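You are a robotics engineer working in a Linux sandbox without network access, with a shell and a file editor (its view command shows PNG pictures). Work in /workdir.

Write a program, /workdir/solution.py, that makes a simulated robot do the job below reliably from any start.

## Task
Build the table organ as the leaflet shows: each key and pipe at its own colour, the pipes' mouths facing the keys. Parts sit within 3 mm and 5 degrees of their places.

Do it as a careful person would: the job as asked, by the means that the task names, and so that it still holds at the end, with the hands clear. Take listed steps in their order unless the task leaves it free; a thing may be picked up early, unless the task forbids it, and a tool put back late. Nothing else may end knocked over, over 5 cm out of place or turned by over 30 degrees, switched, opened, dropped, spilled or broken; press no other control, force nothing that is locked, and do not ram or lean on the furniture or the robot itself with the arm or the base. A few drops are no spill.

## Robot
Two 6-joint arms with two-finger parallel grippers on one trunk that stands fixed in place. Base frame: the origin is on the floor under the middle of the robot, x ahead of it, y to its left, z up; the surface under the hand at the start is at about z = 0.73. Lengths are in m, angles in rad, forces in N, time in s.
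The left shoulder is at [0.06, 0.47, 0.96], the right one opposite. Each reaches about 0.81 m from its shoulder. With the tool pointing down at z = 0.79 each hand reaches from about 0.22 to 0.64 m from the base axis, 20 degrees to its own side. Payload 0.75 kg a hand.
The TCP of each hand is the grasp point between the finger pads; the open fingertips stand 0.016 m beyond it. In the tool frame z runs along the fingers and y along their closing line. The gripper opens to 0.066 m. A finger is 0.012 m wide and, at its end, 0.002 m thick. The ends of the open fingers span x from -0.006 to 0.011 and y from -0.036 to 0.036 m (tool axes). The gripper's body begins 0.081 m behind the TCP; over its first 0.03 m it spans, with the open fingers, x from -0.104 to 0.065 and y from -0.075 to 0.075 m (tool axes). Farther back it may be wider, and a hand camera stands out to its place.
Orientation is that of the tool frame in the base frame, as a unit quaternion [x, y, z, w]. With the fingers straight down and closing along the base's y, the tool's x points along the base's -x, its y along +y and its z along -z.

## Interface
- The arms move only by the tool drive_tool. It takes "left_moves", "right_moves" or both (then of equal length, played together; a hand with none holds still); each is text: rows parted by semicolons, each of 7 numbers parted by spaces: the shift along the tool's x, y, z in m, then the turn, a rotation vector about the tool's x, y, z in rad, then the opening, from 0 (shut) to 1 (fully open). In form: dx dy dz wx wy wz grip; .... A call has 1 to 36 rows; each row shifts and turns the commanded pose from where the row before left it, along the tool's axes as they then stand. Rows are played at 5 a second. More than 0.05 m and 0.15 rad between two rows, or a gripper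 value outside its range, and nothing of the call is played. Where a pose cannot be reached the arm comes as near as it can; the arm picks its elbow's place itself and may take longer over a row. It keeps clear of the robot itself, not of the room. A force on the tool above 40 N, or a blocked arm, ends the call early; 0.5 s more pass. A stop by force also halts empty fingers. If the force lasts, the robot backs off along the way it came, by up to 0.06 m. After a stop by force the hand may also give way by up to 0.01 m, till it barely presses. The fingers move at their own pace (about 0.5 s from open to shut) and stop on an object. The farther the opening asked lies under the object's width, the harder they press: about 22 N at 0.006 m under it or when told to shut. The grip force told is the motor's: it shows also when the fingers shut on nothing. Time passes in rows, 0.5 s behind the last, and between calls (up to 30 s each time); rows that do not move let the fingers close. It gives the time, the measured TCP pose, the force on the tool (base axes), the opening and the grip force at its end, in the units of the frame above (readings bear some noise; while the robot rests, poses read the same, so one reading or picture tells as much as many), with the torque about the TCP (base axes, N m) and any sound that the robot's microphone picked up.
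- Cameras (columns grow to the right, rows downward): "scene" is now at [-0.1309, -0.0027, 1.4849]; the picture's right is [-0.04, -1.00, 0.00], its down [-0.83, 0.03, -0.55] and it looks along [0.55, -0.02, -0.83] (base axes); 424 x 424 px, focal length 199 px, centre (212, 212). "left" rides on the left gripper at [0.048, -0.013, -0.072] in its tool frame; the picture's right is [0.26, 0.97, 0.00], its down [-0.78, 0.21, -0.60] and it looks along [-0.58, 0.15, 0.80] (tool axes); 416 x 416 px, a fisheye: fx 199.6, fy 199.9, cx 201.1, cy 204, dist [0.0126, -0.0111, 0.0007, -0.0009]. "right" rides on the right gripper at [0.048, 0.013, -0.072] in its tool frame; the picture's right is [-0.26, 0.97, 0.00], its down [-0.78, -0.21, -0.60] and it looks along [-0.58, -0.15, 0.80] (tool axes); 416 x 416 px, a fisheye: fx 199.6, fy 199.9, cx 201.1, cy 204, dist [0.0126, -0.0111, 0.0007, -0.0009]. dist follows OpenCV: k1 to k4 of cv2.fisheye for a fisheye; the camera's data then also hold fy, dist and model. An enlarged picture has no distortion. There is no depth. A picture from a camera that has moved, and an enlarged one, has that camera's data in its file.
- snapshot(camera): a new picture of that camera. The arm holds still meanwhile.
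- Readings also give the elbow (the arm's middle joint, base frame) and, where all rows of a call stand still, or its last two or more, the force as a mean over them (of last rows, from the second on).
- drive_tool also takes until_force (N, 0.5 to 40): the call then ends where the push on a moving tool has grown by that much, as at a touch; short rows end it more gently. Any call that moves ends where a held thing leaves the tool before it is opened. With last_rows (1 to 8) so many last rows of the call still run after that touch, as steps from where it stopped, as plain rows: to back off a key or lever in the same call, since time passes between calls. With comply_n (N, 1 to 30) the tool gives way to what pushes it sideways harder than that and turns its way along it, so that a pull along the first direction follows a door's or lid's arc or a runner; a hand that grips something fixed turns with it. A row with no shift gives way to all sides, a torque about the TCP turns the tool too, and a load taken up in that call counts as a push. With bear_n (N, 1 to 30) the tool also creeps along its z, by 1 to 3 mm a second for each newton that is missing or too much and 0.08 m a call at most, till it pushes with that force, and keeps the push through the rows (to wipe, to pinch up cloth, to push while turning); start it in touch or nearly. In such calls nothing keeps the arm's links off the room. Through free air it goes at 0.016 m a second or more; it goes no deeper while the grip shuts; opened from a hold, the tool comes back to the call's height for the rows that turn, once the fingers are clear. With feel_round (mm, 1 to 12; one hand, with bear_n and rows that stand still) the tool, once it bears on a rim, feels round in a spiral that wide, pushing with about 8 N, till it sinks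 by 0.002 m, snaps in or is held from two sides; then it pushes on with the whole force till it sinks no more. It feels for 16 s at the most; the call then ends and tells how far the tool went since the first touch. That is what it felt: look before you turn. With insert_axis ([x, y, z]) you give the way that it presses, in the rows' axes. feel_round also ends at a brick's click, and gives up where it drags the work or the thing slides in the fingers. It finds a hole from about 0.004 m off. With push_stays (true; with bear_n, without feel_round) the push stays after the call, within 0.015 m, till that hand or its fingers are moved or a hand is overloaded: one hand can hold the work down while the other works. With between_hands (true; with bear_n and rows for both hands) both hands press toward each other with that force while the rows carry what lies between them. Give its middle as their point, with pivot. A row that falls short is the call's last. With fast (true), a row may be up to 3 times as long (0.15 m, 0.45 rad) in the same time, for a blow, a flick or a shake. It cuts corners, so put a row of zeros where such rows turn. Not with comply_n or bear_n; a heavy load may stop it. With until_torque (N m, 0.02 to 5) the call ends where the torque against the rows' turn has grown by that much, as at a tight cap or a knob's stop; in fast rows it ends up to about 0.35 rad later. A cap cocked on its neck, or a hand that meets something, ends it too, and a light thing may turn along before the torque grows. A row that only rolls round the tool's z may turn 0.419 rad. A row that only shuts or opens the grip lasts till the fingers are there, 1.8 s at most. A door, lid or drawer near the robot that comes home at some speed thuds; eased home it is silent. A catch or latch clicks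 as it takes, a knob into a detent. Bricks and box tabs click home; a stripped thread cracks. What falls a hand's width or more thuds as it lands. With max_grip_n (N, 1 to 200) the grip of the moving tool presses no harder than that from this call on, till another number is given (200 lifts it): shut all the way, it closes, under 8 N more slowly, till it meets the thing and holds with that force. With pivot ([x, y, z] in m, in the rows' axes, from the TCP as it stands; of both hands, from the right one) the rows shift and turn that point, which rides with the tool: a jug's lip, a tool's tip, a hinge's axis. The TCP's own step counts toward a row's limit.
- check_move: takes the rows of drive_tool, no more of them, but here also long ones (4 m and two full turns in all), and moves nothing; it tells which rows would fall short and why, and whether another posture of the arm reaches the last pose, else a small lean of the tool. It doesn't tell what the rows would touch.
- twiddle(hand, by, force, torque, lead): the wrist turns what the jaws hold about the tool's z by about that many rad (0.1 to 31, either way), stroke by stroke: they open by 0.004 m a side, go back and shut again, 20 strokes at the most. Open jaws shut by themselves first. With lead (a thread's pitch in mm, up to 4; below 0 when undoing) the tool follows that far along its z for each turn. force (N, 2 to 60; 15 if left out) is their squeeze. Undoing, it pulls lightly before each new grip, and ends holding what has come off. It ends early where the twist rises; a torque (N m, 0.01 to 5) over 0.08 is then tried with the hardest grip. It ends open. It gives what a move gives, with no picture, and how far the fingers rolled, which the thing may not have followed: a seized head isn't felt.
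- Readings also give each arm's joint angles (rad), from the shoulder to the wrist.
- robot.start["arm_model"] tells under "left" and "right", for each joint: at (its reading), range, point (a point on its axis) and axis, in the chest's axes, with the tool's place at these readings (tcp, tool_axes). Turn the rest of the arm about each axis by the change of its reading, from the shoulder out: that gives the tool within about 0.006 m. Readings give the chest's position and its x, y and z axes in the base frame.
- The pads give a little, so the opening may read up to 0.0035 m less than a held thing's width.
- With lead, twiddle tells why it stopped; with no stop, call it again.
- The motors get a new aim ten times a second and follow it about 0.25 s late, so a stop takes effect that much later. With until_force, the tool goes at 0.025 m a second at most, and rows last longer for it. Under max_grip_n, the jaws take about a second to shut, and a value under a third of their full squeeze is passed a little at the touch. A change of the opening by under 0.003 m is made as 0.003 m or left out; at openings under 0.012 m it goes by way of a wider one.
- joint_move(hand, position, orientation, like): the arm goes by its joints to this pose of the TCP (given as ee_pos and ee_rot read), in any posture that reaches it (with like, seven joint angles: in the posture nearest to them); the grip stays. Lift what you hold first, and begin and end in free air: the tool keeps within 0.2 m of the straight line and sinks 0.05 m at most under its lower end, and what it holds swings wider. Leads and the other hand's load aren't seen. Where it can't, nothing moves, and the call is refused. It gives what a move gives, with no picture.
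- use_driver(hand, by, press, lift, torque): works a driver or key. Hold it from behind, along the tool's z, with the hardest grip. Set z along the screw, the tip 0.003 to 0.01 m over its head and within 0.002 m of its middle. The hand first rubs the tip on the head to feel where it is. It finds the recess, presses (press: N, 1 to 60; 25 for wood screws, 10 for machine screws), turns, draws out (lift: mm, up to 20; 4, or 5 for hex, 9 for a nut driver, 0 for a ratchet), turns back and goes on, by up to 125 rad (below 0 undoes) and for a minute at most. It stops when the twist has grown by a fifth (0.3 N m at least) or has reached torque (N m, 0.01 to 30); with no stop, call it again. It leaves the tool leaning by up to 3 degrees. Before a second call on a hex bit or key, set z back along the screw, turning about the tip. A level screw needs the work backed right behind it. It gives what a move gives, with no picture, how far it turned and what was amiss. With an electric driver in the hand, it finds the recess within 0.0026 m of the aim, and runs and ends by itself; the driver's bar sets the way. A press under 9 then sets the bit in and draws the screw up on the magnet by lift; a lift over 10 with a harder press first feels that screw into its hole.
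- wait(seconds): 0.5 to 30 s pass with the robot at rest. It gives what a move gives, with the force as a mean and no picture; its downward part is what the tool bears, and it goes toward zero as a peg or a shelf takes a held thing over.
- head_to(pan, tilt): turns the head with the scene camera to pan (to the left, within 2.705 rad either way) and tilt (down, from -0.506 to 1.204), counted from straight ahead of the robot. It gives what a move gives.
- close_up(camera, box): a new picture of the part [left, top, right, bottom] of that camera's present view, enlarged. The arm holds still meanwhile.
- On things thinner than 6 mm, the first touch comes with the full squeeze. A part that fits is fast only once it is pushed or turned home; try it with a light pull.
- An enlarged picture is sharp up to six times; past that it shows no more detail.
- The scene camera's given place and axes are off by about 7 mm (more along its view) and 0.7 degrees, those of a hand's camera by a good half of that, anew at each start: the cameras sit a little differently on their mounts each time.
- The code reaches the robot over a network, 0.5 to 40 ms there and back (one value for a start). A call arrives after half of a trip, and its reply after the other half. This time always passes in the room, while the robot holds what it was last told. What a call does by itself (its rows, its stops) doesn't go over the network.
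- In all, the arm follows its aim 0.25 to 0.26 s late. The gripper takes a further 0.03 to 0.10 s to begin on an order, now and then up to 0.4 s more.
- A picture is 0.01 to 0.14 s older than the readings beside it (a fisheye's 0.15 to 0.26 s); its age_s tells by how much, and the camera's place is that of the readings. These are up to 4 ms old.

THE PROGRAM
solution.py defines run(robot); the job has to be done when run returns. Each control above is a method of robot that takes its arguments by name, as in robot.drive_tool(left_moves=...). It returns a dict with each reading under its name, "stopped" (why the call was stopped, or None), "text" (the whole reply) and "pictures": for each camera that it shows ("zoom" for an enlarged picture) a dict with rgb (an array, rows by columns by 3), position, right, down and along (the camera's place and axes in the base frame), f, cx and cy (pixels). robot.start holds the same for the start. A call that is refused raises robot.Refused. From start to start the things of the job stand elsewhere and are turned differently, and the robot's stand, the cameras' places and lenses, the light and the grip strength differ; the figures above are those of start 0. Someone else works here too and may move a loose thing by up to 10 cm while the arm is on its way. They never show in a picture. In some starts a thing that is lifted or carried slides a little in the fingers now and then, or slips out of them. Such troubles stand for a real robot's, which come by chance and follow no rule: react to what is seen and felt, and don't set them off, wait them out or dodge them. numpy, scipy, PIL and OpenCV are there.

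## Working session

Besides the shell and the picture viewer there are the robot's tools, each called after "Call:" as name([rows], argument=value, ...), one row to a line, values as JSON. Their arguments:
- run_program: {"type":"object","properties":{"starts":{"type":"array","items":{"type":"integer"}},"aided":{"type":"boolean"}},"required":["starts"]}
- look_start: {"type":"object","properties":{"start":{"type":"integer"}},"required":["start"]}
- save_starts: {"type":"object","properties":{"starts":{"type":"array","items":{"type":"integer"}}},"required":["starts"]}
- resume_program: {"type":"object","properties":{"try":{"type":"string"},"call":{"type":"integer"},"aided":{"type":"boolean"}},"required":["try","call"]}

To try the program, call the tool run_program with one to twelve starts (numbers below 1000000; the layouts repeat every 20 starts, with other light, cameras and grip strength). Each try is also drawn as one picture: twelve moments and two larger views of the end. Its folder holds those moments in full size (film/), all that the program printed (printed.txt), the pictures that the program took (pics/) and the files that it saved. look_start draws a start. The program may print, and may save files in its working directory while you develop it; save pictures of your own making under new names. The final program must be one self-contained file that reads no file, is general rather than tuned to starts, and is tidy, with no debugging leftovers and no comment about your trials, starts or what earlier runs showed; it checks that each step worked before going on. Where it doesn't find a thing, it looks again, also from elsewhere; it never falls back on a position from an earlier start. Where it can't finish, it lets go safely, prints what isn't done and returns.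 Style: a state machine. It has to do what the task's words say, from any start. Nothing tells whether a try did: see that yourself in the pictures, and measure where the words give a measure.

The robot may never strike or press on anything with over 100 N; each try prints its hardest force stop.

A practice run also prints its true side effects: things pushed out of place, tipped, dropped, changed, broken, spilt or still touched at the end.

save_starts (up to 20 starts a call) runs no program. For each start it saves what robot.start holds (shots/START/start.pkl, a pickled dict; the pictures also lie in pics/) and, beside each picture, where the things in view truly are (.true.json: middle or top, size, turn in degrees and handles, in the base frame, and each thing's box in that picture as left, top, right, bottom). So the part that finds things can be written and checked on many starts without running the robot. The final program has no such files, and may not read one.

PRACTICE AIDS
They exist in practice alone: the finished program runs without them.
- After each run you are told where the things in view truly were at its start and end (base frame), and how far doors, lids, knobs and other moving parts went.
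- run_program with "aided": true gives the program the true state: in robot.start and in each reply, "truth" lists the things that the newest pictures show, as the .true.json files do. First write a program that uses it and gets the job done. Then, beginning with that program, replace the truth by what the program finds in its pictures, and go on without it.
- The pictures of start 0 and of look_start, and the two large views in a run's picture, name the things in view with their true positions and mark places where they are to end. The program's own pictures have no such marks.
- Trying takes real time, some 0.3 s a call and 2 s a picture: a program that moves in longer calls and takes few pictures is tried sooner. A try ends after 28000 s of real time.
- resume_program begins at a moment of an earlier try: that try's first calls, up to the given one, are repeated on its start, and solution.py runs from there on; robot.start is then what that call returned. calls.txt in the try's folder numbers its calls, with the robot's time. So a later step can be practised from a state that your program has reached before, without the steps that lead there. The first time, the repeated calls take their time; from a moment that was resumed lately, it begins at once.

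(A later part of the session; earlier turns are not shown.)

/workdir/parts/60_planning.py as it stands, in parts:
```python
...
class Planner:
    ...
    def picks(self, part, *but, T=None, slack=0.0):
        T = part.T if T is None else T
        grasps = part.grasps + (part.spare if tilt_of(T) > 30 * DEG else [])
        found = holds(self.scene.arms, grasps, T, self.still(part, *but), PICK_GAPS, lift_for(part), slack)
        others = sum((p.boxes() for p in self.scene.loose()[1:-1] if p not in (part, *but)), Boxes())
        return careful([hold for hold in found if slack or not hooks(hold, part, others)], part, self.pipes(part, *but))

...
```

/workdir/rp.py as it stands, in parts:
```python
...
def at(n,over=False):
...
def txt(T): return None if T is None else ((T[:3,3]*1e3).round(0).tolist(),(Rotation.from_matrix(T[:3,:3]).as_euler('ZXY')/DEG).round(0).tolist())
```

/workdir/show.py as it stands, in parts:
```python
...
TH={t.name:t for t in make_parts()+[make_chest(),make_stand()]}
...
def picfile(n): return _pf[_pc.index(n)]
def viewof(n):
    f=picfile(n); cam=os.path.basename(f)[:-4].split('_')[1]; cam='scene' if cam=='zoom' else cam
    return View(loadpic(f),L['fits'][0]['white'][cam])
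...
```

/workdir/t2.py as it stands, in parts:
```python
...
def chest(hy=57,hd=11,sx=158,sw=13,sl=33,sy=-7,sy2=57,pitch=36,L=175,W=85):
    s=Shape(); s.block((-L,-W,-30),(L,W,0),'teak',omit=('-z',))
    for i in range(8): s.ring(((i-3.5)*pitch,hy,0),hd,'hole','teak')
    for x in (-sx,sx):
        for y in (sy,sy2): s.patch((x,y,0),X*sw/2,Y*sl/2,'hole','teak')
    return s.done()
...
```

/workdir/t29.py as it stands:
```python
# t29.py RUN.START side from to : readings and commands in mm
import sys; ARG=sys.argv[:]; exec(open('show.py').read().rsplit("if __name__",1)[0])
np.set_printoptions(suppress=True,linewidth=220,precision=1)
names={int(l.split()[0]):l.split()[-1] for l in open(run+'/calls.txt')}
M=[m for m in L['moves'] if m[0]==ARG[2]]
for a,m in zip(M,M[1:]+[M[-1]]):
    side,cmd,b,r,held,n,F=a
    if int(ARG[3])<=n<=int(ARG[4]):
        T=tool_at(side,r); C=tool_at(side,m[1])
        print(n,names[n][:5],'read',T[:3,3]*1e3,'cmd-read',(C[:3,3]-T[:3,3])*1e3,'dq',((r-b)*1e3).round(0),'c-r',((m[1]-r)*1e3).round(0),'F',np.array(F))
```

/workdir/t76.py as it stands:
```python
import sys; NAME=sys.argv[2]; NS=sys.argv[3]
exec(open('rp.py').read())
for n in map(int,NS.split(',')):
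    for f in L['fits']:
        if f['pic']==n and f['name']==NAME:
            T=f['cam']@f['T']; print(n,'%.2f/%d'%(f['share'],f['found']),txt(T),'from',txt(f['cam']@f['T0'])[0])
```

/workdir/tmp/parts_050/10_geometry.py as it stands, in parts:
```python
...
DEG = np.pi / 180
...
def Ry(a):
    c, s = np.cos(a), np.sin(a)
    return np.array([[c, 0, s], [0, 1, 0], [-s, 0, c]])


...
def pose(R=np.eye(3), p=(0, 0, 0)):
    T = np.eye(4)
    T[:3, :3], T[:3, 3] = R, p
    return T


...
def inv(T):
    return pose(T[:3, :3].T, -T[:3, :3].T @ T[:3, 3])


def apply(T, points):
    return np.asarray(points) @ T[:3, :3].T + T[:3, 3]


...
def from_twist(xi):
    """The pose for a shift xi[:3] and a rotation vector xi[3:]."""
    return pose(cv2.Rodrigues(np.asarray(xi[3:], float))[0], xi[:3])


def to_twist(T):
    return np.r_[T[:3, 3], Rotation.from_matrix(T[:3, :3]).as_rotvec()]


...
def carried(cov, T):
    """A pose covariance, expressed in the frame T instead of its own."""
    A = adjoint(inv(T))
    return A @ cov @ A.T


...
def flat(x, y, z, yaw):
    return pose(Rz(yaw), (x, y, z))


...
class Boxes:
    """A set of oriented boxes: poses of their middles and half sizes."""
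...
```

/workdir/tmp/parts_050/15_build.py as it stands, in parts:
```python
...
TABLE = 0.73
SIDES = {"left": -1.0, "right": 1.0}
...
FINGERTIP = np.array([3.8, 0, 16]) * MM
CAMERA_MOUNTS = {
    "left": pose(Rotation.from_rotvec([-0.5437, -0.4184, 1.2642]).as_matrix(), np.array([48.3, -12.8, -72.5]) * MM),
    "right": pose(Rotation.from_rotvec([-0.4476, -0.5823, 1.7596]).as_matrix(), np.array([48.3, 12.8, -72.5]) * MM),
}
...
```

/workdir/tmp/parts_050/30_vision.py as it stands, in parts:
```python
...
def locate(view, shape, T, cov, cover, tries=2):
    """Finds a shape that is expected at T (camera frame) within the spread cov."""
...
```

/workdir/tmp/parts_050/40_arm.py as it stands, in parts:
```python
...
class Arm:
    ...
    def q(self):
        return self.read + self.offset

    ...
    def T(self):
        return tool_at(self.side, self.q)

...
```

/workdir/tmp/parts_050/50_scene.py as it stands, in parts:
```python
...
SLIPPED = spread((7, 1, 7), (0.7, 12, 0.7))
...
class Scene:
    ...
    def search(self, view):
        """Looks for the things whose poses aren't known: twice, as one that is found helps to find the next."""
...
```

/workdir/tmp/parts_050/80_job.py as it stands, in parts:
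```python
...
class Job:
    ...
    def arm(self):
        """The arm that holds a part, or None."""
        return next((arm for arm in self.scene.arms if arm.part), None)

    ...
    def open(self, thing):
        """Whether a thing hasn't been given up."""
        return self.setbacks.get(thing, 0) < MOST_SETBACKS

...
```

```bash
cd /workdir && python show.py 51.358 892,899,905,908,912,921,927,932 4; python t76.py 51.358 "red pipe" 888,892,899,905,908,912 | cut -c1-200; grep -n "red pipe" runs/051_start358/full.txt | sed -n 1,3p | cut -c1-100; python t29.py 51.358 left 889 900 | cut -c1-160
```

```text
888 0.89/159 ([556.0, 219.0, 738.0], [-57.0, 0.0, -0.0]) from [556.0, 219.0, 737.0]
892 0.92/163 ([556.0, 221.0, 792.0], [-57.0, 0.0, -0.0]) from [555.0, 221.0, 792.0]
899 0.22/39 ([463.0, -152.0, 879.0], [-71.0, 29.0, -69.0]) from [459.0, -154.0, 885.0]
899 0.25/44 ([462.0, -158.0, 891.0], [-70.0, 29.0, -73.0]) from [459.0, -154.0, 885.0]
905 0.27/51 ([559.0, -54.0, 864.0], [173.0, 14.0, 65.0]) from [568.0, -51.0, 880.0]
905 0.33/59 ([548.0, -57.0, 846.0], [173.0, 14.0, 59.0]) from [568.0, -51.0, 880.0]
908 0.25/46 ([542.0, -52.0, 867.0], [176.0, 18.0, 63.0]) from [552.0, -46.0, 887.0]
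908 0.29/50 ([538.0, -56.0, 858.0], [175.0, 18.0, 61.0]) from [552.0, -46.0, 887.0]
912 0.28/53 ([539.0, -175.0, 946.0], [-81.0, 71.0, -32.0]) from [542.0, -170.0, 944.0]
912 0.27/51 ([539.0, -175.0, 946.0], [-81.0, 71.0, -32.0]) from [542.0, -170.0, 944.0]
351:[874 1061s] red pipe: left tip[  0.   0. 192.] z[ 0.3  0.  -0.9] x[-0.9  0.  -0.3] q[ 0.4  0.5  
354:Setback: the red pipe isn't in the hand as it should be.
356:   nofit 905 red pipe 0.33 59
889 drive read [548.4 217.1 940.8] cmd-read [ 0.7 -1.4  5.5] dq [ 0.  0.  2.  0. -2.  0.] c-r [ 1. -7. -4.  4. -1. -1.] F [ 1.6 -0.3  5.4]
890 drive read [548.3 218.5 995.6] cmd-read [ 1.9  1.2 27.9] dq [   0.  -28. -138.  -19.  162.   37.] c-r [ -3. -36. -23.  -1.   8.   0.] F [ 1.6  0.  -5.1]
891 wait read [548.3 218.5 995.6] cmd-read [ 1.9  1.2 27.9] dq [0. 0. 0. 0. 0. 0.] c-r [ -3. -36. -23.  -1.   8.   0.] F [ 1.1 -0.6 -4.9]
893 joint read [ 706.9  355.4 1093.5] cmd-read [-3.3  0.6 35.8] dq [-224.  -27.  -11. -268. -689.  304.] c-r [ -0. -41. -14.  -1. -15.  -4.] F [ 1.4 -0.7 -3.7]
894 joint read [ 740.1  481.7 1246.3] cmd-read [-13.4  -0.6  37.1] dq [-221.  -27.   -5. -291. -702.  333.] c-r [ -0. -39. -16.  26. -13. -35.] F [ 2.3  0.  -4.
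895 joint read [ 637.5  222.2 1084. ] cmd-read [-4.9  2.9 23.6] dq [ 338.  -53.  574. -185. -487.  -63.] c-r [ -4. -36.   3.   2. -13.  -2.] F [ 9.2 -4.1 -2.9]
896 joint read [370.2  90.5 962.7] cmd-read [-2.7  0.4 14.1] dq [ 328.  -52.  578. -178. -497.  -64.] c-r [  2. -28.   6.   2. -14.  -4.] F [ 4.1 -3.4 -5.4]
897 joint read [356.1  15.6 935.5] cmd-read [-2.2 -4.5  2.4] dq [ 198.  164. -157.  229.   45. -124.] c-r [11. -1. -9.  4.  6. 18.] F [-4.5  7.7  6.1]
898 wait read [356.3  15.7 935.5] cmd-read [-2.4 -4.6  2.4] dq [0. 0. 0. 1. 0. 0.] c-r [11. -1. -9.  3.  6. 18.] F [-5.   8.   5.6]
900 joint read [343.1 -60.4 962. ] cmd-read [-0.8 -4.8 12.1] dq [ 153.   28. -218.  126.  224.  -21.] c-r [  8.  -7. -16.  11.  -5.  11.] F [-3.2  6.2  1.8]
```

View /workdir/tmp/show.png

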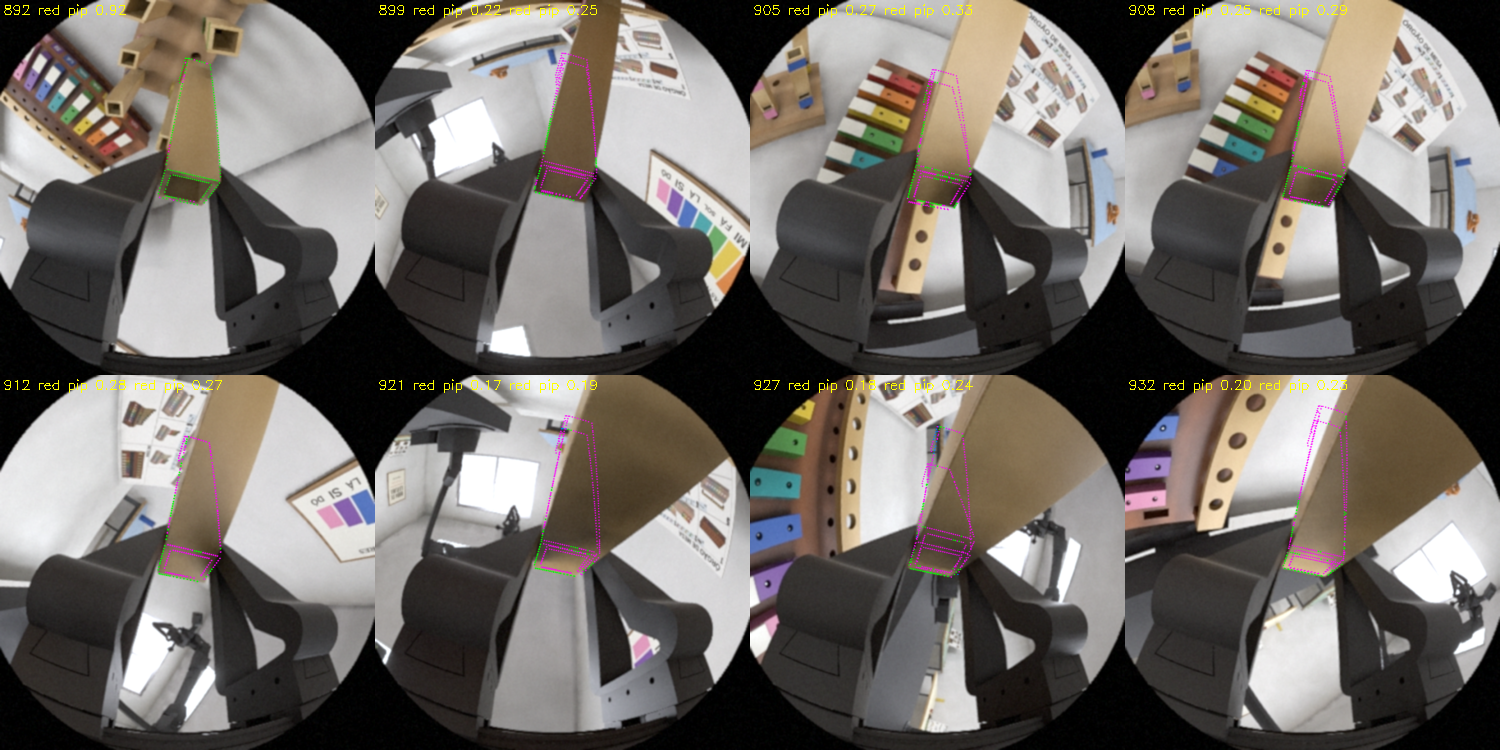

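```bash
cd /workdir && sed -n '/^class Outline/,$p' parts/30_vision.py; python show.py 51.358 86,105,758,767,771,784 3
```

```text
class Outline:
    """The edge points of a shape that a camera sees when the shape is at T in its frame.

    The points of one edge err alike, so those of a long edge weigh less.
    """

    def __init__(self, view, shape, T, cover, spacing=3.0):
        eye = inv(T)[:3, 3] - shape.points
        eye /= np.linalg.norm(eye, axis=1, keepdims=True)
        facing = np.einsum("nsk,nk->ns", shape.normals, eye)
        c = apply(T, shape.points)
        uv = view.project(c)
        along = view.project(c + 1e-4 * shape.tangents @ T[:3, :3].T) - uv
        pixels = np.linalg.norm(along, axis=1) / 1e-4 * EDGE_STEP
        every = np.maximum(1, np.round(spacing / np.maximum(pixels, 1e-3)))
        keep = (facing.max(1) > 0.15) & view.covers(uv) & (shape.ranks % every == 0) & (c[:, 2] > 0.01)
        keep = np.flatnonzero(keep & ~(shape.smooth & (facing.min(1) > 0.08)))
        outside = shape.points[keep] + 0.4 * MM * (shape.normals[keep].sum(1) + eye[keep])
        keep = keep[~(shape.boxes.moved(T) + cover).hide(apply(T, outside))]
        main = (facing[keep, 1] > facing[keep, 0]).astype(int)
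        self.index = keep
        edge = np.cumsum(shape.ranks == 0)[keep]
        self.weight = 1 / (1 + np.bincount(edge)[edge] * spacing / EDGE_RUN) / EDGE_NOISE ** 2
        self.points, self.uv = shape.points[keep], uv[keep]
        self.gloom, self.ceiling = np.interp(np.linalg.norm(c[keep], axis=1), *HAND_SHADOW), view.ceiling
        self.inner = shape.paints[keep, main]
        self.outer = np.where(facing[keep, 1 - main] > 0.08, shape.paints[keep, 1 - main], -1)
        self.grazing = np.abs(facing[keep, 1 - main] - 0.07) < 0.06
        normal = along[keep, ::-1] * [1, -1]
        normal /= np.linalg.norm(normal, axis=1, keepdims=True) + 1e-12
        into = view.project(c[keep] + 1e-4 * shape.inward[keep, main] @ T[:3, :3].T) - self.uv
        self.normal = normal * -np.sign((normal * into).sum(1))[:, None]

    def agreement(self, inner, outer):
        """How much the tones on the two sides (points along the last axis but one) look like the edge."""
        known = self.outer >= 0
        step = inner - outer
        size = (step ** 2).sum(-1)
        expected = PAINT_TONE[self.inner] - PAINT_TONE[self.outer]
        right_way = ~known | (self.inner == self.outer) | ((step * expected).sum(-1) > 0)
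        beyond = np.where(known, likeness(outer, self.outer, self.ceiling, gloom=self.gloom),
                          1 - 0.7 * likeness(outer, self.inner, self.ceiling))
        return np.sqrt(likeness(inner, self.inner, self.ceiling, gloom=self.gloom) * beyond) * right_way * size / (size + 0.02)


class Fit:
    """A shape's pose in a camera's frame, with the information and support that the picture gives.

    share is the part of the outline that was found, least_share that of the edges which tell of its worst direction.
    score ranks fits of much the same pose, merit those of poses that show unlike outlines.
    """

    def __init__(self, T, info, prior, stiffness, found, seen, least_share=0.0):
        self.T, self.info, self.cov, self.found = T, info, np.linalg.inv(info + stiffness), found
        away = to_twist(inv(prior) @ T)
        self.share, self.surprise = found / max(seen, 1), away @ stiffness @ away
        self.score, self.merit, self.least_share = found * self.share, found ** 0.25 * self.share, least_share


def rough_score(view, shape, T, cover):
    """How much of a shape's outline at T has the right paint just inside it and another outside."""
    line = Outline(view, shape, T, cover, spacing=4.0)
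    if len(line.points) < 8:
        return 0.0
    limit = np.array(view.labels.shape[::-1]) - 1
    inner, outer = (view.labels[tuple(np.clip(line.uv + s * line.normal, 0, limit).round().astype(int).T[::-1])] for s in (-3, 5))
    return np.mean((inner == line.inner) * np.where((outer != line.inner) | (line.outer == line.inner), 1.0, 0.4))


def search(view, shape, T, cov, cover, rng):
    """The pose within the spread cov around T whose edges agree best with the picture's colours."""
    root = np.linalg.cholesky(cov + 1e-14 * np.eye(6))
    best, scale = np.zeros((1, 6)), 1.25
    for count, reach in ((1500, 4.0), (500, 3.0), (400, 2.5), (300, 2.0), (200, 2.0)):
        line = Outline(view, shape, T @ from_twist(root @ best[0]), cover, spacing=6.0)
        if len(line.points) < 8:
            break
        trials = best[rng.integers(len(best), size=count)] + scale * rng.standard_normal((count, 6))
        trials[:len(best)] = best
        xi = trials @ root.T
        turns = T[:3, :3] @ Rotation.from_rotvec(xi[:, 3:]).as_matrix()
        uv = view.project(line.points @ turns.transpose(0, 2, 1) + apply(T, xi[:, :3])[:, None])
        inner, outer = (view.sample(view.tones, uv + s * reach * line.normal) for s in (-1, 1))
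        useful = line.inner != line.outer
        score = (line.agreement(inner, outer) * view.covers(uv, 0)) @ useful / max(useful.sum(), 1)
        best = trials[np.argsort(0.002 * (trials ** 2).sum(1) - score)[:12]]
        scale *= 0.42
    return T @ from_twist(root @ best[0])


def edge_offsets(view, line, reach):
    """For each outline point: how far along its normal the picture's edge is, how sure that is, and whether shade or glare veils it."""
    steps = np.arange(-np.ceil(reach) - 2.5, np.ceil(reach) + 2.51, 0.5)
    uv = line.uv + steps[:, None, None] * line.normal
    side = line.normal[:, ::-1] * [1, -1]
    profile = sum(view.sample(view.image, uv + s * side) for s in (-1, 0, 1)) / 3
    tones = tone(profile)
    slope = np.linalg.norm(profile[6:-2] - profile[2:-6], axis=-1)
    before, here, after = slope[:-2], slope[1:-1], slope[2:]
    peak = (here >= before) & (here > after) & (here > 0.02)
    offset = steps[5:-5, None] + 0.25 * (before - after) / np.minimum(before - 2 * here + after, -1e-9)
    quality = line.agreement(tones[1:-9], tones[9:-1]) * peak
    pick = (quality * np.exp(-np.minimum(offset / reach, 9) ** 2)).argmax(0)
    n, middle = np.arange(len(pick)), len(steps) // 2
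    shaded = (likeness(tones[middle - 4], BLACK, view.ceiling) > 0.4) & (line.inner != BLACK)
    glaring = (profile[middle - 4:middle + 5] > view.ceiling).all((0, 2)) & (1.25 * PAINT_COLOUR[line.inner] > view.ceiling).all(1)
    return offset[pick, n], quality[pick, n], shaded | glaring


def edge_jacobian(view, line, T):
    """How far each outline point moves along its normal for a small twist of the shape."""
    c = apply(T, line.points)
    uv = view.project(c)
    pull = np.stack([((view.project(c + 1e-6 * a) - uv) * line.normal).sum(1) for a in T[:3, :3].T], 1) / 1e-6
    return np.hstack([pull, np.cross(line.points, pull)])


def refine(view, shape, T, prior, cov, cover, reaches=(4.0, 2.5, 1.5, 1.2)):
    """Draws a shape's outline onto the picture's edges, held to the pose prior by the spread cov."""
    stiffness = np.linalg.inv(cov + 1e-14 * np.eye(6))
    fit = Fit(T, np.zeros((6, 6)), prior, stiffness, 0, 0)
    for reach in reaches:
        line = Outline(view, shape, T, cover)
        if len(line.points) < 8:
            break
        offset, quality, veiled = edge_offsets(view, line, reach)
        J = edge_jacobian(view, line, T)
        weight = np.clip(2 * quality - 0.2, 0, 1) * np.where(line.grazing, 0.2, 1) * line.weight
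        offset = np.where(weight > 0, offset, 0)
        away, xi = to_twist(inv(prior) @ T), np.zeros(6)
        for width in np.geomspace(reach, max(0.3 * reach, 0.45), 5):
            w = weight / (1 + ((offset - J @ xi) / width) ** 2) ** 2
            info = J.T @ (J * w[:, None])
            xi = np.linalg.solve(info + stiffness, J.T @ (w * offset) - stiffness @ away)
        T = T @ from_twist(xi)
        counts = (line.inner != line.outer) & ~veiled
        agree = (quality > 0.2) & (np.abs(offset - J @ xi) < 1 / min(1, *view.ceiling))
        shown, due = (stiffness + J.T @ (J * (line.weight * which)[:, None]) for which in (agree & counts, counts))
        least_share = np.linalg.eigvals(np.linalg.solve(due, shown)).real.min()
        fit = Fit(T, info, prior, stiffness, int((agree & counts).sum()), int(counts.sum()), least_share)
    return fit


def locate(view, shape, T, cov, cover, tries=2):
    """Finds a shape that is expected at T (camera frame) within the spread cov."""
    fits = [refine(view, shape, T, T, cov, cover)]
    rng = np.random.default_rng(0)
    for _ in range(tries):
        if max(f.share for f in fits) > 0.88:
            break
        fits.append(refine(view, shape, search(view, shape, T, cov, cover, rng), T, cov, cover))
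    return max(fits, key=lambda f: f.score * np.exp(-f.surprise / 80))


def slid(view, shape, fit, cov, cover):
    """A long, even shape still fits fairly well after it has been moved along itself. Tries it all along that line."""
    T = max((fit.T @ shift(x) for x in np.arange(-0.12, 0.121, 0.003)), key=lambda T: rough_score(view, shape, T, cover))
    other = refine(view, shape, T, T, cov, cover)
    return other if other.share > fit.share + 0.05 and other.found > fit.found else fit
```

View /workdir/tmp/show.png

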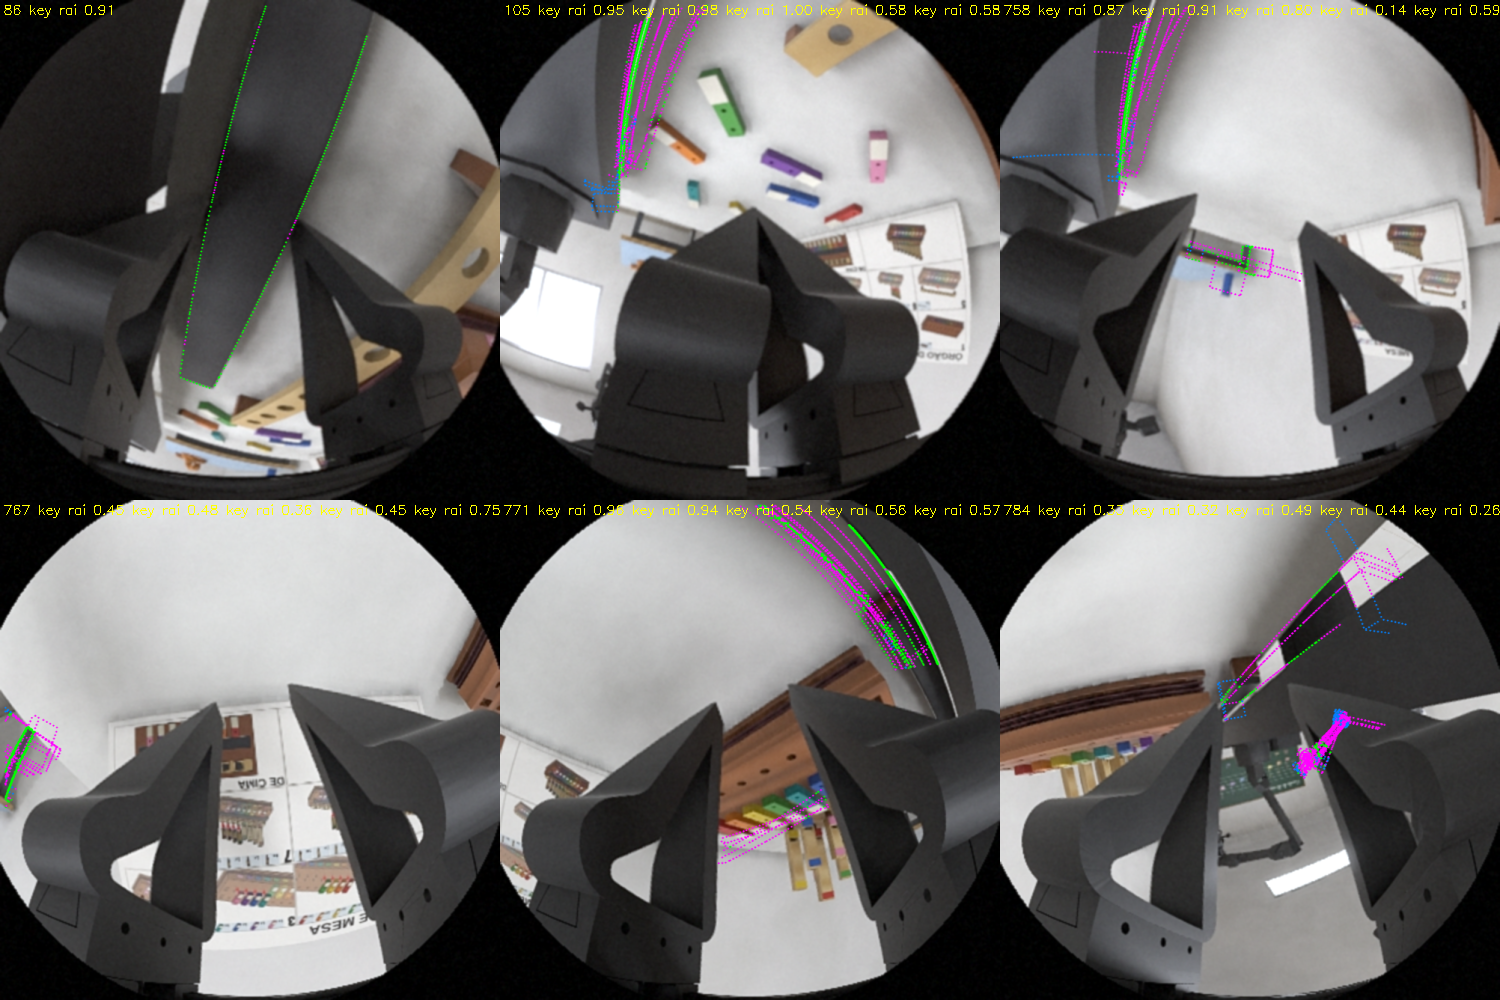

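```bash
cd /workdir && cat > t81.py <<'E'
exec(open('rp.py').read())
w,v=at(98,True); sc=w.scene; pl=w.planner
p=[q for q in sc.parts if q.name=='key rail'][0]
print('deck',sc.deck.T[0,:3,3]+sc.deck.half[0], 'chest',txt(sc.chest.T))
for x in (0.223,0.215,0.21,0.203,0.195,0.185):
    p.T=flat(x,0.075,TABLE,-90*DEG)
    for slack in (0,0.7):
        hs=pl.picks(p,slack=slack)
        print(x,slack,len(hs),[(h.arm.side,(apply(h.grasp.T,FINGERTIP)*1e3).round(0).tolist(),h.grasp.T[:3,2].round(1).tolist(),round(h.cost,1)) for h in hs[:2]])
E
python t81.py 51.358 2>&1 | cut -c1-230; grep -n "key rail" runs/051_start358/full.txt | head -3 | cut -c1-200; python t76.py 51.358 "key rail" 73,80,83,86; python t29.py 51.358 left 84 90 | cut -c1-170
```

```text
deck [0.18392576 0.69993401 0.835     ] chest ([537.0, -12.0, 795.0], [-176.0, 0.0, 0.0])
0.223 0 141 [('left', [0.0, 0.0, 25.0], [0.0, -0.2, -1.0], np.float64(0.9)), ('left', [0.0, 0.0, 25.0], [0.0, -0.2, -1.0], np.float64(0.9))]
0.223 0.7 154 [('left', [0.0, 0.0, 25.0], [0.0, -0.2, -1.0], np.float64(0.9)), ('left', [0.0, 0.0, 25.0], [0.0, -0.2, -1.0], np.float64(0.9))]
0.215 0 63 [('left', [0.0, 0.0, 27.0], [0.0, -0.4, -0.9], np.float64(1.5)), ('left', [0.0, 0.0, 27.0], [0.0, -0.4, -0.9], np.float64(1.5))]
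0.215 0.7 83 [('left', [0.0, 0.0, 27.0], [0.0, -0.4, -0.9], np.float64(1.5)), ('left', [0.0, 0.0, 27.0], [0.0, -0.4, -0.9], np.float64(1.5))]
0.21 0 40 [('left', [0.0, 0.0, 27.0], [0.0, -0.4, -0.9], np.float64(1.7)), ('left', [0.0, 0.0, 27.0], [0.0, -0.4, -0.9], np.float64(1.7))]
0.21 0.7 62 [('left', [0.0, 0.0, 27.0], [0.0, -0.4, -0.9], np.float64(1.7)), ('left', [0.0, 0.0, 27.0], [0.0, -0.4, -0.9], np.float64(1.7))]
0.203 0 0 []
0.203 0.7 7 [('left', [0.0, 0.0, 27.0], [0.0, -0.4, -0.9], np.float64(4.5)), ('left', [0.0, 0.0, 27.0], [0.0, -0.4, -0.9], np.float64(4.6))]
0.195 0 0 []
0.195 0.7 0 []
0.185 0 0 []
0.185 0.7 0 []
4:survey [15] missing ['key rail'] chest [524.95 -19.58] -176.5
16:aside [73] key rail left tip[ 0.  0. 25.] z[ 0.  -0.2 -1. ] x[-1.  0. -0.] q[ 1.1  0.6  1.7  0.2  0.9 -0.6] gap7 cost1.13
20:   nofit 98 key rail 0.32 54
73 1.00/93 ([222.0, 75.0, 730.0], [-89.0, 0.0, 0.0]) from [216.0, 70.0, 730.0]
80 0.96/193 ([223.0, 71.0, 727.0], [-89.0, 0.0, -0.0]) from [222.0, 75.0, 730.0]
83 0.94/218 ([222.0, 71.0, 726.0], [-89.0, 0.0, -0.0]) from [223.0, 71.0, 727.0]
86 0.91/223 ([223.0, 70.0, 727.0], [-89.0, 0.0, -0.0]) from [222.0, 71.0, 726.0]
84 joint read [220.5  69.9 764.6] cmd-read [ 0.  -2.   2.9] dq [  5.  28.  12.   7. -42.  -4.] c-r [ 3. -6. -2. -3. -0.  4.] F [ 1.3 -1.2  2.8]
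85 wait read [220.7  69.6 764.5] cmd-read [-0.2 -1.7  2.9] dq [ 0.  0.  0.  0. -2.  0.] c-r [ 3. -6. -2. -3.  2.  4.] F [ 0.9 -1.8  2.5]
87 drive read [220.4  70.1 763.5] cmd-read [ 0.1 -2.2  3.9] dq [ 2.  2.  0. -5.  0.  7.] c-r [ 1. -8. -2.  2.  2. -3.] F [-1.1  3.3  4.1]
88 drive read [220.3  70.3 790.6] cmd-read [0. 0. 0.] dq [  0. -56.  -7.  -9.  66.  14.] c-r [0. 0. 0. 0. 0. 0.] F [ 1.7 -1.1  0.9]
89 wait read [220.3  70.3 790.6] cmd-read [0. 0. 0.] dq [0. 0. 0. 0. 0. 0.] c-r [0. 0. 0. 0. 0. 0.] F [ 0.7 -0.4 -0.1]
90 joint read [220.6  69.1 842.7] cmd-read [ 4.6 -5.4 17.3] dq [  0. -96. -35. -12. 128.  27.] c-r [ -2. -35.  -9.  -6.  -1.   6.] F [-0.3 -0.5 -3.8]
```

```bash
cd /workdir && cat > t82.py <<'E'
import sys,re,glob,os,time
runs=sys.argv[1:]
for RS in runs:
    sys.argv[1:]=[RS]
    exec(open('show.py').read().rsplit("if __name__",1)[0])
    TXT=open(run+'/full.txt').read()
    v=np.array(re.findall(r'-?\d+\.?\d*',re.search(r'calibrated \[\d+\] (.*)',TXT)[1]),float)*1e-3
    mounts={s:CAMERA_MOUNTS[s]@from_twist(v[12+6*k:18+6*k]) for k,s in enumerate(SIDES)}
    bypic={}
    for f in L['fits']:
        if f['name'] not in('chest','pipe stand'): bypic.setdefault(f['pic'],[]).append(f)
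    tot=0
    for n,F in bypic.items():
        if n not in _pc: continue
        side=[s for s in SIDES if s in os.path.basename(picfile(n))]
        if not side: continue
        side=side[0]; M=[m for m in L['moves'] if m[0]==side and m[5]<=n]
        if not M[-1][4]: continue
        tot+=1
        best=max(F,key=lambda f:f['share']*f['found'])
        if best['share']>=0.6: continue
        f=F[-1]; view=viewof(n); part=TH[f['name']]; tool=inv(mounts[side]); grasp=inv(f['T0'])@tool; cover=Boxes(*f['cover']); t=time.time(); out=[]
        for a in np.arange(-160,161,20):
            R=Ry(a*DEG); g=grasp@pose(R,FINGERTIP-R@FINGERTIP)
            fit=locate(view,part.shape,tool@inv(g),carried(SLIPPED,inv(g)),cover)
            d=to_twist(inv(grasp)@inv(fit.T)@tool)
            out.append((fit.score,fit.share,fit.found,a,d[4]/DEG,fit.least_share))
        o=max(out)
        print(RS,n,f['name'],'own %.2f/%d (%.0f)'%(best['share'],best['found'],best['share']*best['found']),'swung %.0f: %.2f/%d start %d ang %.0f least %.2f'%o,'%.1fs'%(time.time()-t))
    print(RS,'in-hand pics',tot)
E
export OMP_NUM_THREADS=1; (python t82.py 51.358 51.372 51.374 51.378 51.392 51.394 > tmp/ma.txt 2>&1 & python t82.py 51.398 51.369 51.371 51.360 51.365 51.367 > tmp/mb.txt 2>&1; wait); cat tmp/ma.txt tmp/mb.txt | cut -c1-150 | head -70
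```

```text
51.358 899 red pipe own 0.25/44 (11) swung 154: 0.90/170 start -20 ang -37 least 0.16 2.5s
51.358 905 red pipe own 0.33/59 (20) swung 105: 0.74/141 start -60 ang -68 least 0.55 2.7s
51.358 908 red pipe own 0.29/50 (14) swung 112: 0.77/146 start -60 ang -68 least 0.52 2.4s
51.358 912 red pipe own 0.28/53 (15) swung 164: 0.92/179 start -40 ang -66 least 0.83 2.5s
51.358 921 red pipe own 0.19/40 (8) swung 127: 0.99/128 start -100 ang -106 least 0.97 2.4s
51.358 927 red pipe own 0.24/41 (10) swung 82: 0.93/88 start -120 ang -105 least 0.88 2.4s
51.358 932 red pipe own 0.23/45 (10) swung 86: 0.99/87 start -100 ang -105 least 0.83 2.4s
51.358 937 red pipe own 0.19/38 (7) swung 91: 0.87/104 start -80 ang -105 least 0.57 2.3s
51.358 in-hand pics 110
51.372 in-hand pics 121
51.374 525 teal key own 0.57/47 (27) swung 34: 0.88/38 start 140 ang 170 least 0.35 2.1s
51.374 in-hand pics 115
51.378 1134 red pipe own 0.54/81 (43) swung 4: 0.32/13 start -40 ang -27 least 0.28 0.2s
51.378 in-hand pics 115
51.392 114 red key own 0.56/87 (49) swung 50: 0.57/88 start 60 ang 1 least 0.09 2.0s
51.392 in-hand pics 126
51.394 582 teal key own 0.60/49 (29) swung 38: 0.88/43 start 140 ang 177 least 0.51 2.3s
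51.394 in-hand pics 129
51.398 in-hand pics 109
51.369 321 green key own 0.57/113 (64) swung 65: 0.57/114 start -20 ang -0 least 0.04 2.5s
51.369 in-hand pics 121
51.371 in-hand pics 140
51.360 in-hand pics 114
51.365 96 red key own 0.55/42 (23) swung 30: 0.58/52 start 20 ang 12 least 0.09 1.9s
51.365 103 red key own 0.58/41 (24) swung 3: 0.62/5 start -20 ang -9 least 0.48 0.2s
51.365 113 red key own 0.60/50 (30) swung 3: 0.46/6 start -40 ang -8 least 0.44 0.2s
51.365 117 red key own 0.56/49 (27) swung 2: 0.30/8 start -20 ang -27 least 0.20 0.2s
51.365 175 orange key own 0.57/68 (39) swung 2: 0.31/8 start -40 ang -38 least 0.20 0.2s
51.365 213 orange key own 0.60/75 (45) swung 3: 0.32/9 start -40 ang -39 least 0.23 0.2s
51.365 in-hand pics 120
51.367 223 orange key own 0.59/54 (32) swung 3: 0.32/8 start -20 ang -37 least 0.26 0.2s
51.367 in-hand pics 118
```

```bash
cd /workdir && cat parts/40_arm.py
```

```text
# ---------------------------------------------------------------- moving an arm

READING_STEP = 2 * np.pi / 4096
FRICTION = np.array([1.5, 1.1, 2.0, 3.0, 6.0, 3.0]) * 1e-3
FRICTION_PER_LOAD = np.array([0, 1.7, 1.6, 0, 0, 0]) * 1e-3
SAG_PER_LOAD = np.array([0, 2.95, 1.8, 0, 5.0, 0]) * 1e-3
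LONGEST_MOVE = np.array([0.7, 0.7, 0.7, 1.0, 0.9, 1.8])
HELD_BACK = 0.008
STRAIGHT_WRIST = 0.15
STRAIGHT_ELBOW = 0.25
FOLDED = (-0.6, 1.9, 0.0, 1.2, 0.0)


class Trouble(Exception):
    """A step didn't work."""


def allowed(q, margin=0.0):
    return bool((q > LOWEST - margin).all() and (q < HIGHEST + margin).all())


def partway(a, b, t):
    """Joint angles between two others, kept off the straight wrist, where a pose doesn't tell the two rolls apart."""
    q = a + (b - a) * t
    q[4] = np.copysign(max(abs(q[4]), STRAIGHT_WRIST), q[4])
    return q


def gravity_load(side, q):
    """Rough torques (N m) that the arm's weight puts on its joints."""
    shoulder, (elbow, wrist, T) = shoulder_of(side), chain(side, q)
    across, forearm = Rz(SIDES[side] * q[0]) @ Y, (wrist - elbow) / FOREARM
    roll = SIDES[side] * forearm
    pitch = Rotation.from_rotvec(q[3] * roll).apply(across)
    joints = ((shoulder, Z), (shoulder, across), (elbow, across), (wrist, roll), (wrist, pitch), (wrist, SIDES[side] * T[:3, 2]))
    weights = ((1, 10, (shoulder + elbow) / 2), (2, 8, (elbow + wrist) / 2), (5, 9, apply(T, (-0.02, 0, -0.12))))
    return np.array([sum(w * np.cross(axis, Z) @ (centre - point) for last, w, centre in weights if j <= last)
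                     for j, (point, axis) in enumerate(joints)])


def limb_box(a, b):
    return Boxes([pose(Rotation.align_vectors([b - a], [Z])[0].as_matrix(), (a + b) / 2)],
                 [(0.85 * LIMB_RADIUS, 0.85 * LIMB_RADIUS, np.linalg.norm(b - a) / 2)])


def arm_boxes(side, q, opening):
    elbow, wrist, T = chain(side, q)
    return (HAND_BODY + finger_boxes(opening)).moved(T) + limb_box(shoulder_of(side), elbow) + limb_box(elbow, wrist)


def arm_room(side, q, points, obstacles, limit):
    """The clearance of the forearm and of points that ride with the tool, also from each other."""
    elbow, wrist, T = chain(side, q)
    bones, along = np.linspace(elbow, wrist, 11), (wrist - elbow) / FOREARM
    outer = apply(T, points[points[:, 2] > -0.146]) - elbow
    aside = np.linalg.norm(outer - np.clip(outer @ along, 0, FOREARM - 0.04)[:, None] * along, axis=1)
    return min(obstacles.clearance(apply(T, points), limit), obstacles.clearance(bones, limit + LIMB_RADIUS) - LIMB_RADIUS,
               3 * (aside.min() - LIMB_RADIUS))


class Arm:
    """One arm. Its joint angles q are the readings plus the calibrated offsets."""

    def __init__(self, robot, side):
        self.robot, self.side = robot, side
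        self.mount = CAMERA_MOUNTS[side]
        self.offset, self.trim = np.zeros(6), np.zeros((2, 6))
        self.read = self.command = np.array(robot.start[side + "_joint angles"])[JOINTS] + READING_STEP / 2
        self.opening = self.width = robot.start[side + "_gripper_width"]
        self.way, self.settled = np.zeros(6), True
        self.part = self.grasp = self.planned = None
        self.learnt_at = self.read

    @property
    def q(self):
        return self.read + self.offset

    @property
    def T(self):
        return tool_at(self.side, self.q)

    def boxes(self):
        return arm_boxes(self.side, self.q, self.width)

    def points(self):
        """Points of the hand and of what it holds, in the tool frame."""
        load = [apply(inv(self.grasp), self.part.surface)] if self.part else []
        return np.vstack([HAND_POINTS, finger_points(self.width)] + load)

    def note(self, reply):
        self.read = np.array(reply[self.side + "_joint angles"])[JOINTS] + READING_STEP / 2
        self.width = reply[self.side + "_gripper_width"]
        if self.part:
            self.part.T = self.T @ inv(self.grasp)

    def nearby(self, T, like):
        return [q for q in postures(self.side, T) if np.abs(q - like).max() < 1.3 and allowed(q, RESERVE)]

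    def solve(self, T, like=None):
        """The joint angles for T that are nearest to like, or to the present ones."""
        like = self.q if like is None else like
        found = self.nearby(T, like)
        if not found:
            raise Trouble(f"the {self.side} arm can't reach there")
        return min(found, key=lambda q: np.abs(q - like).sum())

    def aim(self, q, way):
        """The command that brings the joints to rest at q when each arrives in its direction way."""
        load = gravity_load(self.side, q)
        lead = way * (FRICTION + FRICTION_PER_LOAD * np.abs(load)) - SAG_PER_LOAD * load
        command = q - self.offset + lead + self.trim[(way > 0).astype(int), range(6)]
        return np.clip(command, LOWEST - 1.3 * RESERVE, HIGHEST + 1.3 * RESERVE)

    def move(self, q, way=None, splits=4):
        """One move by the joints, toward q. If it is refused, it is made in halves, and a short one as a row."""
        before = self.q
        way = np.where(q > before, 1.0, -1.0) if way is None else way
        command = self.aim(q, way)
        T = tool_at(self.side, command)
        try:
            reply = self.robot.joint_move(hand=self.side, position=T[:3, 3].tolist(), like=np.insert(command, 2, 0).tolist(),
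                                          orientation=Rotation.from_matrix(T[:3, :3]).as_quat().tolist())
        except self.robot.Refused as refusal:
            if np.abs(q - before).max() < 0.15:
                self.drive([command])
            elif splits:
                self.move(partway(before, q, 0.5), splits=splits - 1)
                self.move(q, way, splits - 1)
            else:
                raise Trouble(f"a move of the {self.side} arm was refused: {refusal}")
        else:
            self.arrive(reply, command)
        self.way = way
        if np.abs(q - self.q).max() > 0.08:
            raise Trouble(f"the {self.side} arm fell short")

    def arrive(self, reply, command):
        self.note(reply)
        self.command, self.settled = self.read if reply["stopped"] else command, False
        if reply["stopped"]:
            raise Trouble(f"the {self.side} arm was stopped: {reply['stopped']}")

    def unlock(self):
        """Frees an elbow that has passed through its straight posture, which only one long move does."""
        if self.q[2] < STRAIGHT_ELBOW:
            self.move(np.r_[self.q[0], FOLDED], splits=0)

    def settle(self):
        if not self.settled:
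            self.note(self.robot.wait(seconds=0.5))
            self.settled = True

    def step(self, q, direction, way=None):
        """Moves to q, the tool going in a direction, and comes to rest. What a joint misses by is learnt for its next move that way."""
        before = self.q
        self.move(q, way)
        self.settle()
        if (tool_at(self.side, q) - self.T)[:3, 3] @ direction > HELD_BACK:
            raise Trouble(f"the {self.side} hand has met something")
        learn = np.flatnonzero(self.way * (self.q - before) > (3e-3 if way is None else -1e-3))
        gain = 0.5 if np.abs(q - self.learnt_at).max() < 0.1 else 0.8
        self.trim[(self.way[learn] > 0).astype(int), learn] += gain * (q - self.q)[learn]
        self.trim, self.learnt_at = np.clip(self.trim, -0.02, 0.02), q

    def follow(self, path):
        for q in path:
            start = self.q
            count = max(1, int(np.ceil(np.abs((q - start) / LONGEST_MOVE).max())))
            for k in range(1, count):
                self.move(partway(start, q, k / count))
            self.move(q)

    def way_between(self, start, end):
        """The direction in which each joint turns, all in all, when the tool goes from start to end."""
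        q = self.solve(start)
        return np.where(self.solve(end, q) > q, 1.0, -1.0)

    def approach(self, T, direction, way):
        """Comes to T with every joint arriving in its direction way, which makes small corrections exact."""
        q = self.solve(T)
        behind = way * (q - self.q)
        if (behind < np.where(way == self.way, -0.4e-3, 2e-3)).any():
            self.move(self.solve(shift(*-0.004 * direction) @ T, q) - 4e-3 * way)
        self.step(q, direction, way)

    def drive(self, commands):
        """Plays rows through the given joint commands."""
        poses = [tool_at(self.side, self.command)]
        for T in (tool_at(self.side, c) for c in commands):
            last, count = poses[-1], int(max(np.array(apart(poses[-1], T)) / (0.04, 0.12))) + 1
            poses += [between(last, T, k / count) for k in range(1, count + 1)]
        grip = min(self.opening / FULL_OPENING, 1)
        rows = [" ".join(f"{v:.6f}" for v in (*to_twist(inv(A) @ B), grip)) for A, B in zip(poses, poses[1:])]
        self.arrive(self.robot.drive_tool(**{self.side + "_moves": "; ".join(rows)}), commands[-1])

    def glide(self, goal, pace=0.012, way=None):
        """A straight move of the tool to goal, by at most pace a row."""
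        start, q = self.T, self.q
        distance, angle = apart(start, goal)
        count = int(np.clip(np.ceil(max(distance / pace, angle / 0.08)), 1, 30))
        path = [q] + [q := self.solve(between(start, goal, k / count), q) for k in range(1, count + 1)]
        ways = [np.where(b > a, 1.0, -1.0) if way is None else way for a, b in zip(path, path[1:])]
        self.way = ways[-1]
        self.drive([self.aim(q, w) for q, w in zip(path, ways[:1] + ways)])

    def feel_in(self):
        """Presses the held part down and feels round until it sinks."""
        reply = self.robot.drive_tool(**{self.side + "_moves": "0 0 0 0 0 0 0; 0 0 0 0 0 0 0"}, bear_n=10, feel_round=3,
                                      insert_axis=(-Z @ self.T[:3, :3]).tolist())
        self.note(reply)
        if reply["stopped"]:
            self.command = self.read
        self.drive([self.aim(self.solve(raised(self.T, -0.002)), self.way)] * 2)

    def grip(self, opening):
        self.opening = min(opening, FULL_OPENING)
        self.drive([self.command] * 2)
```

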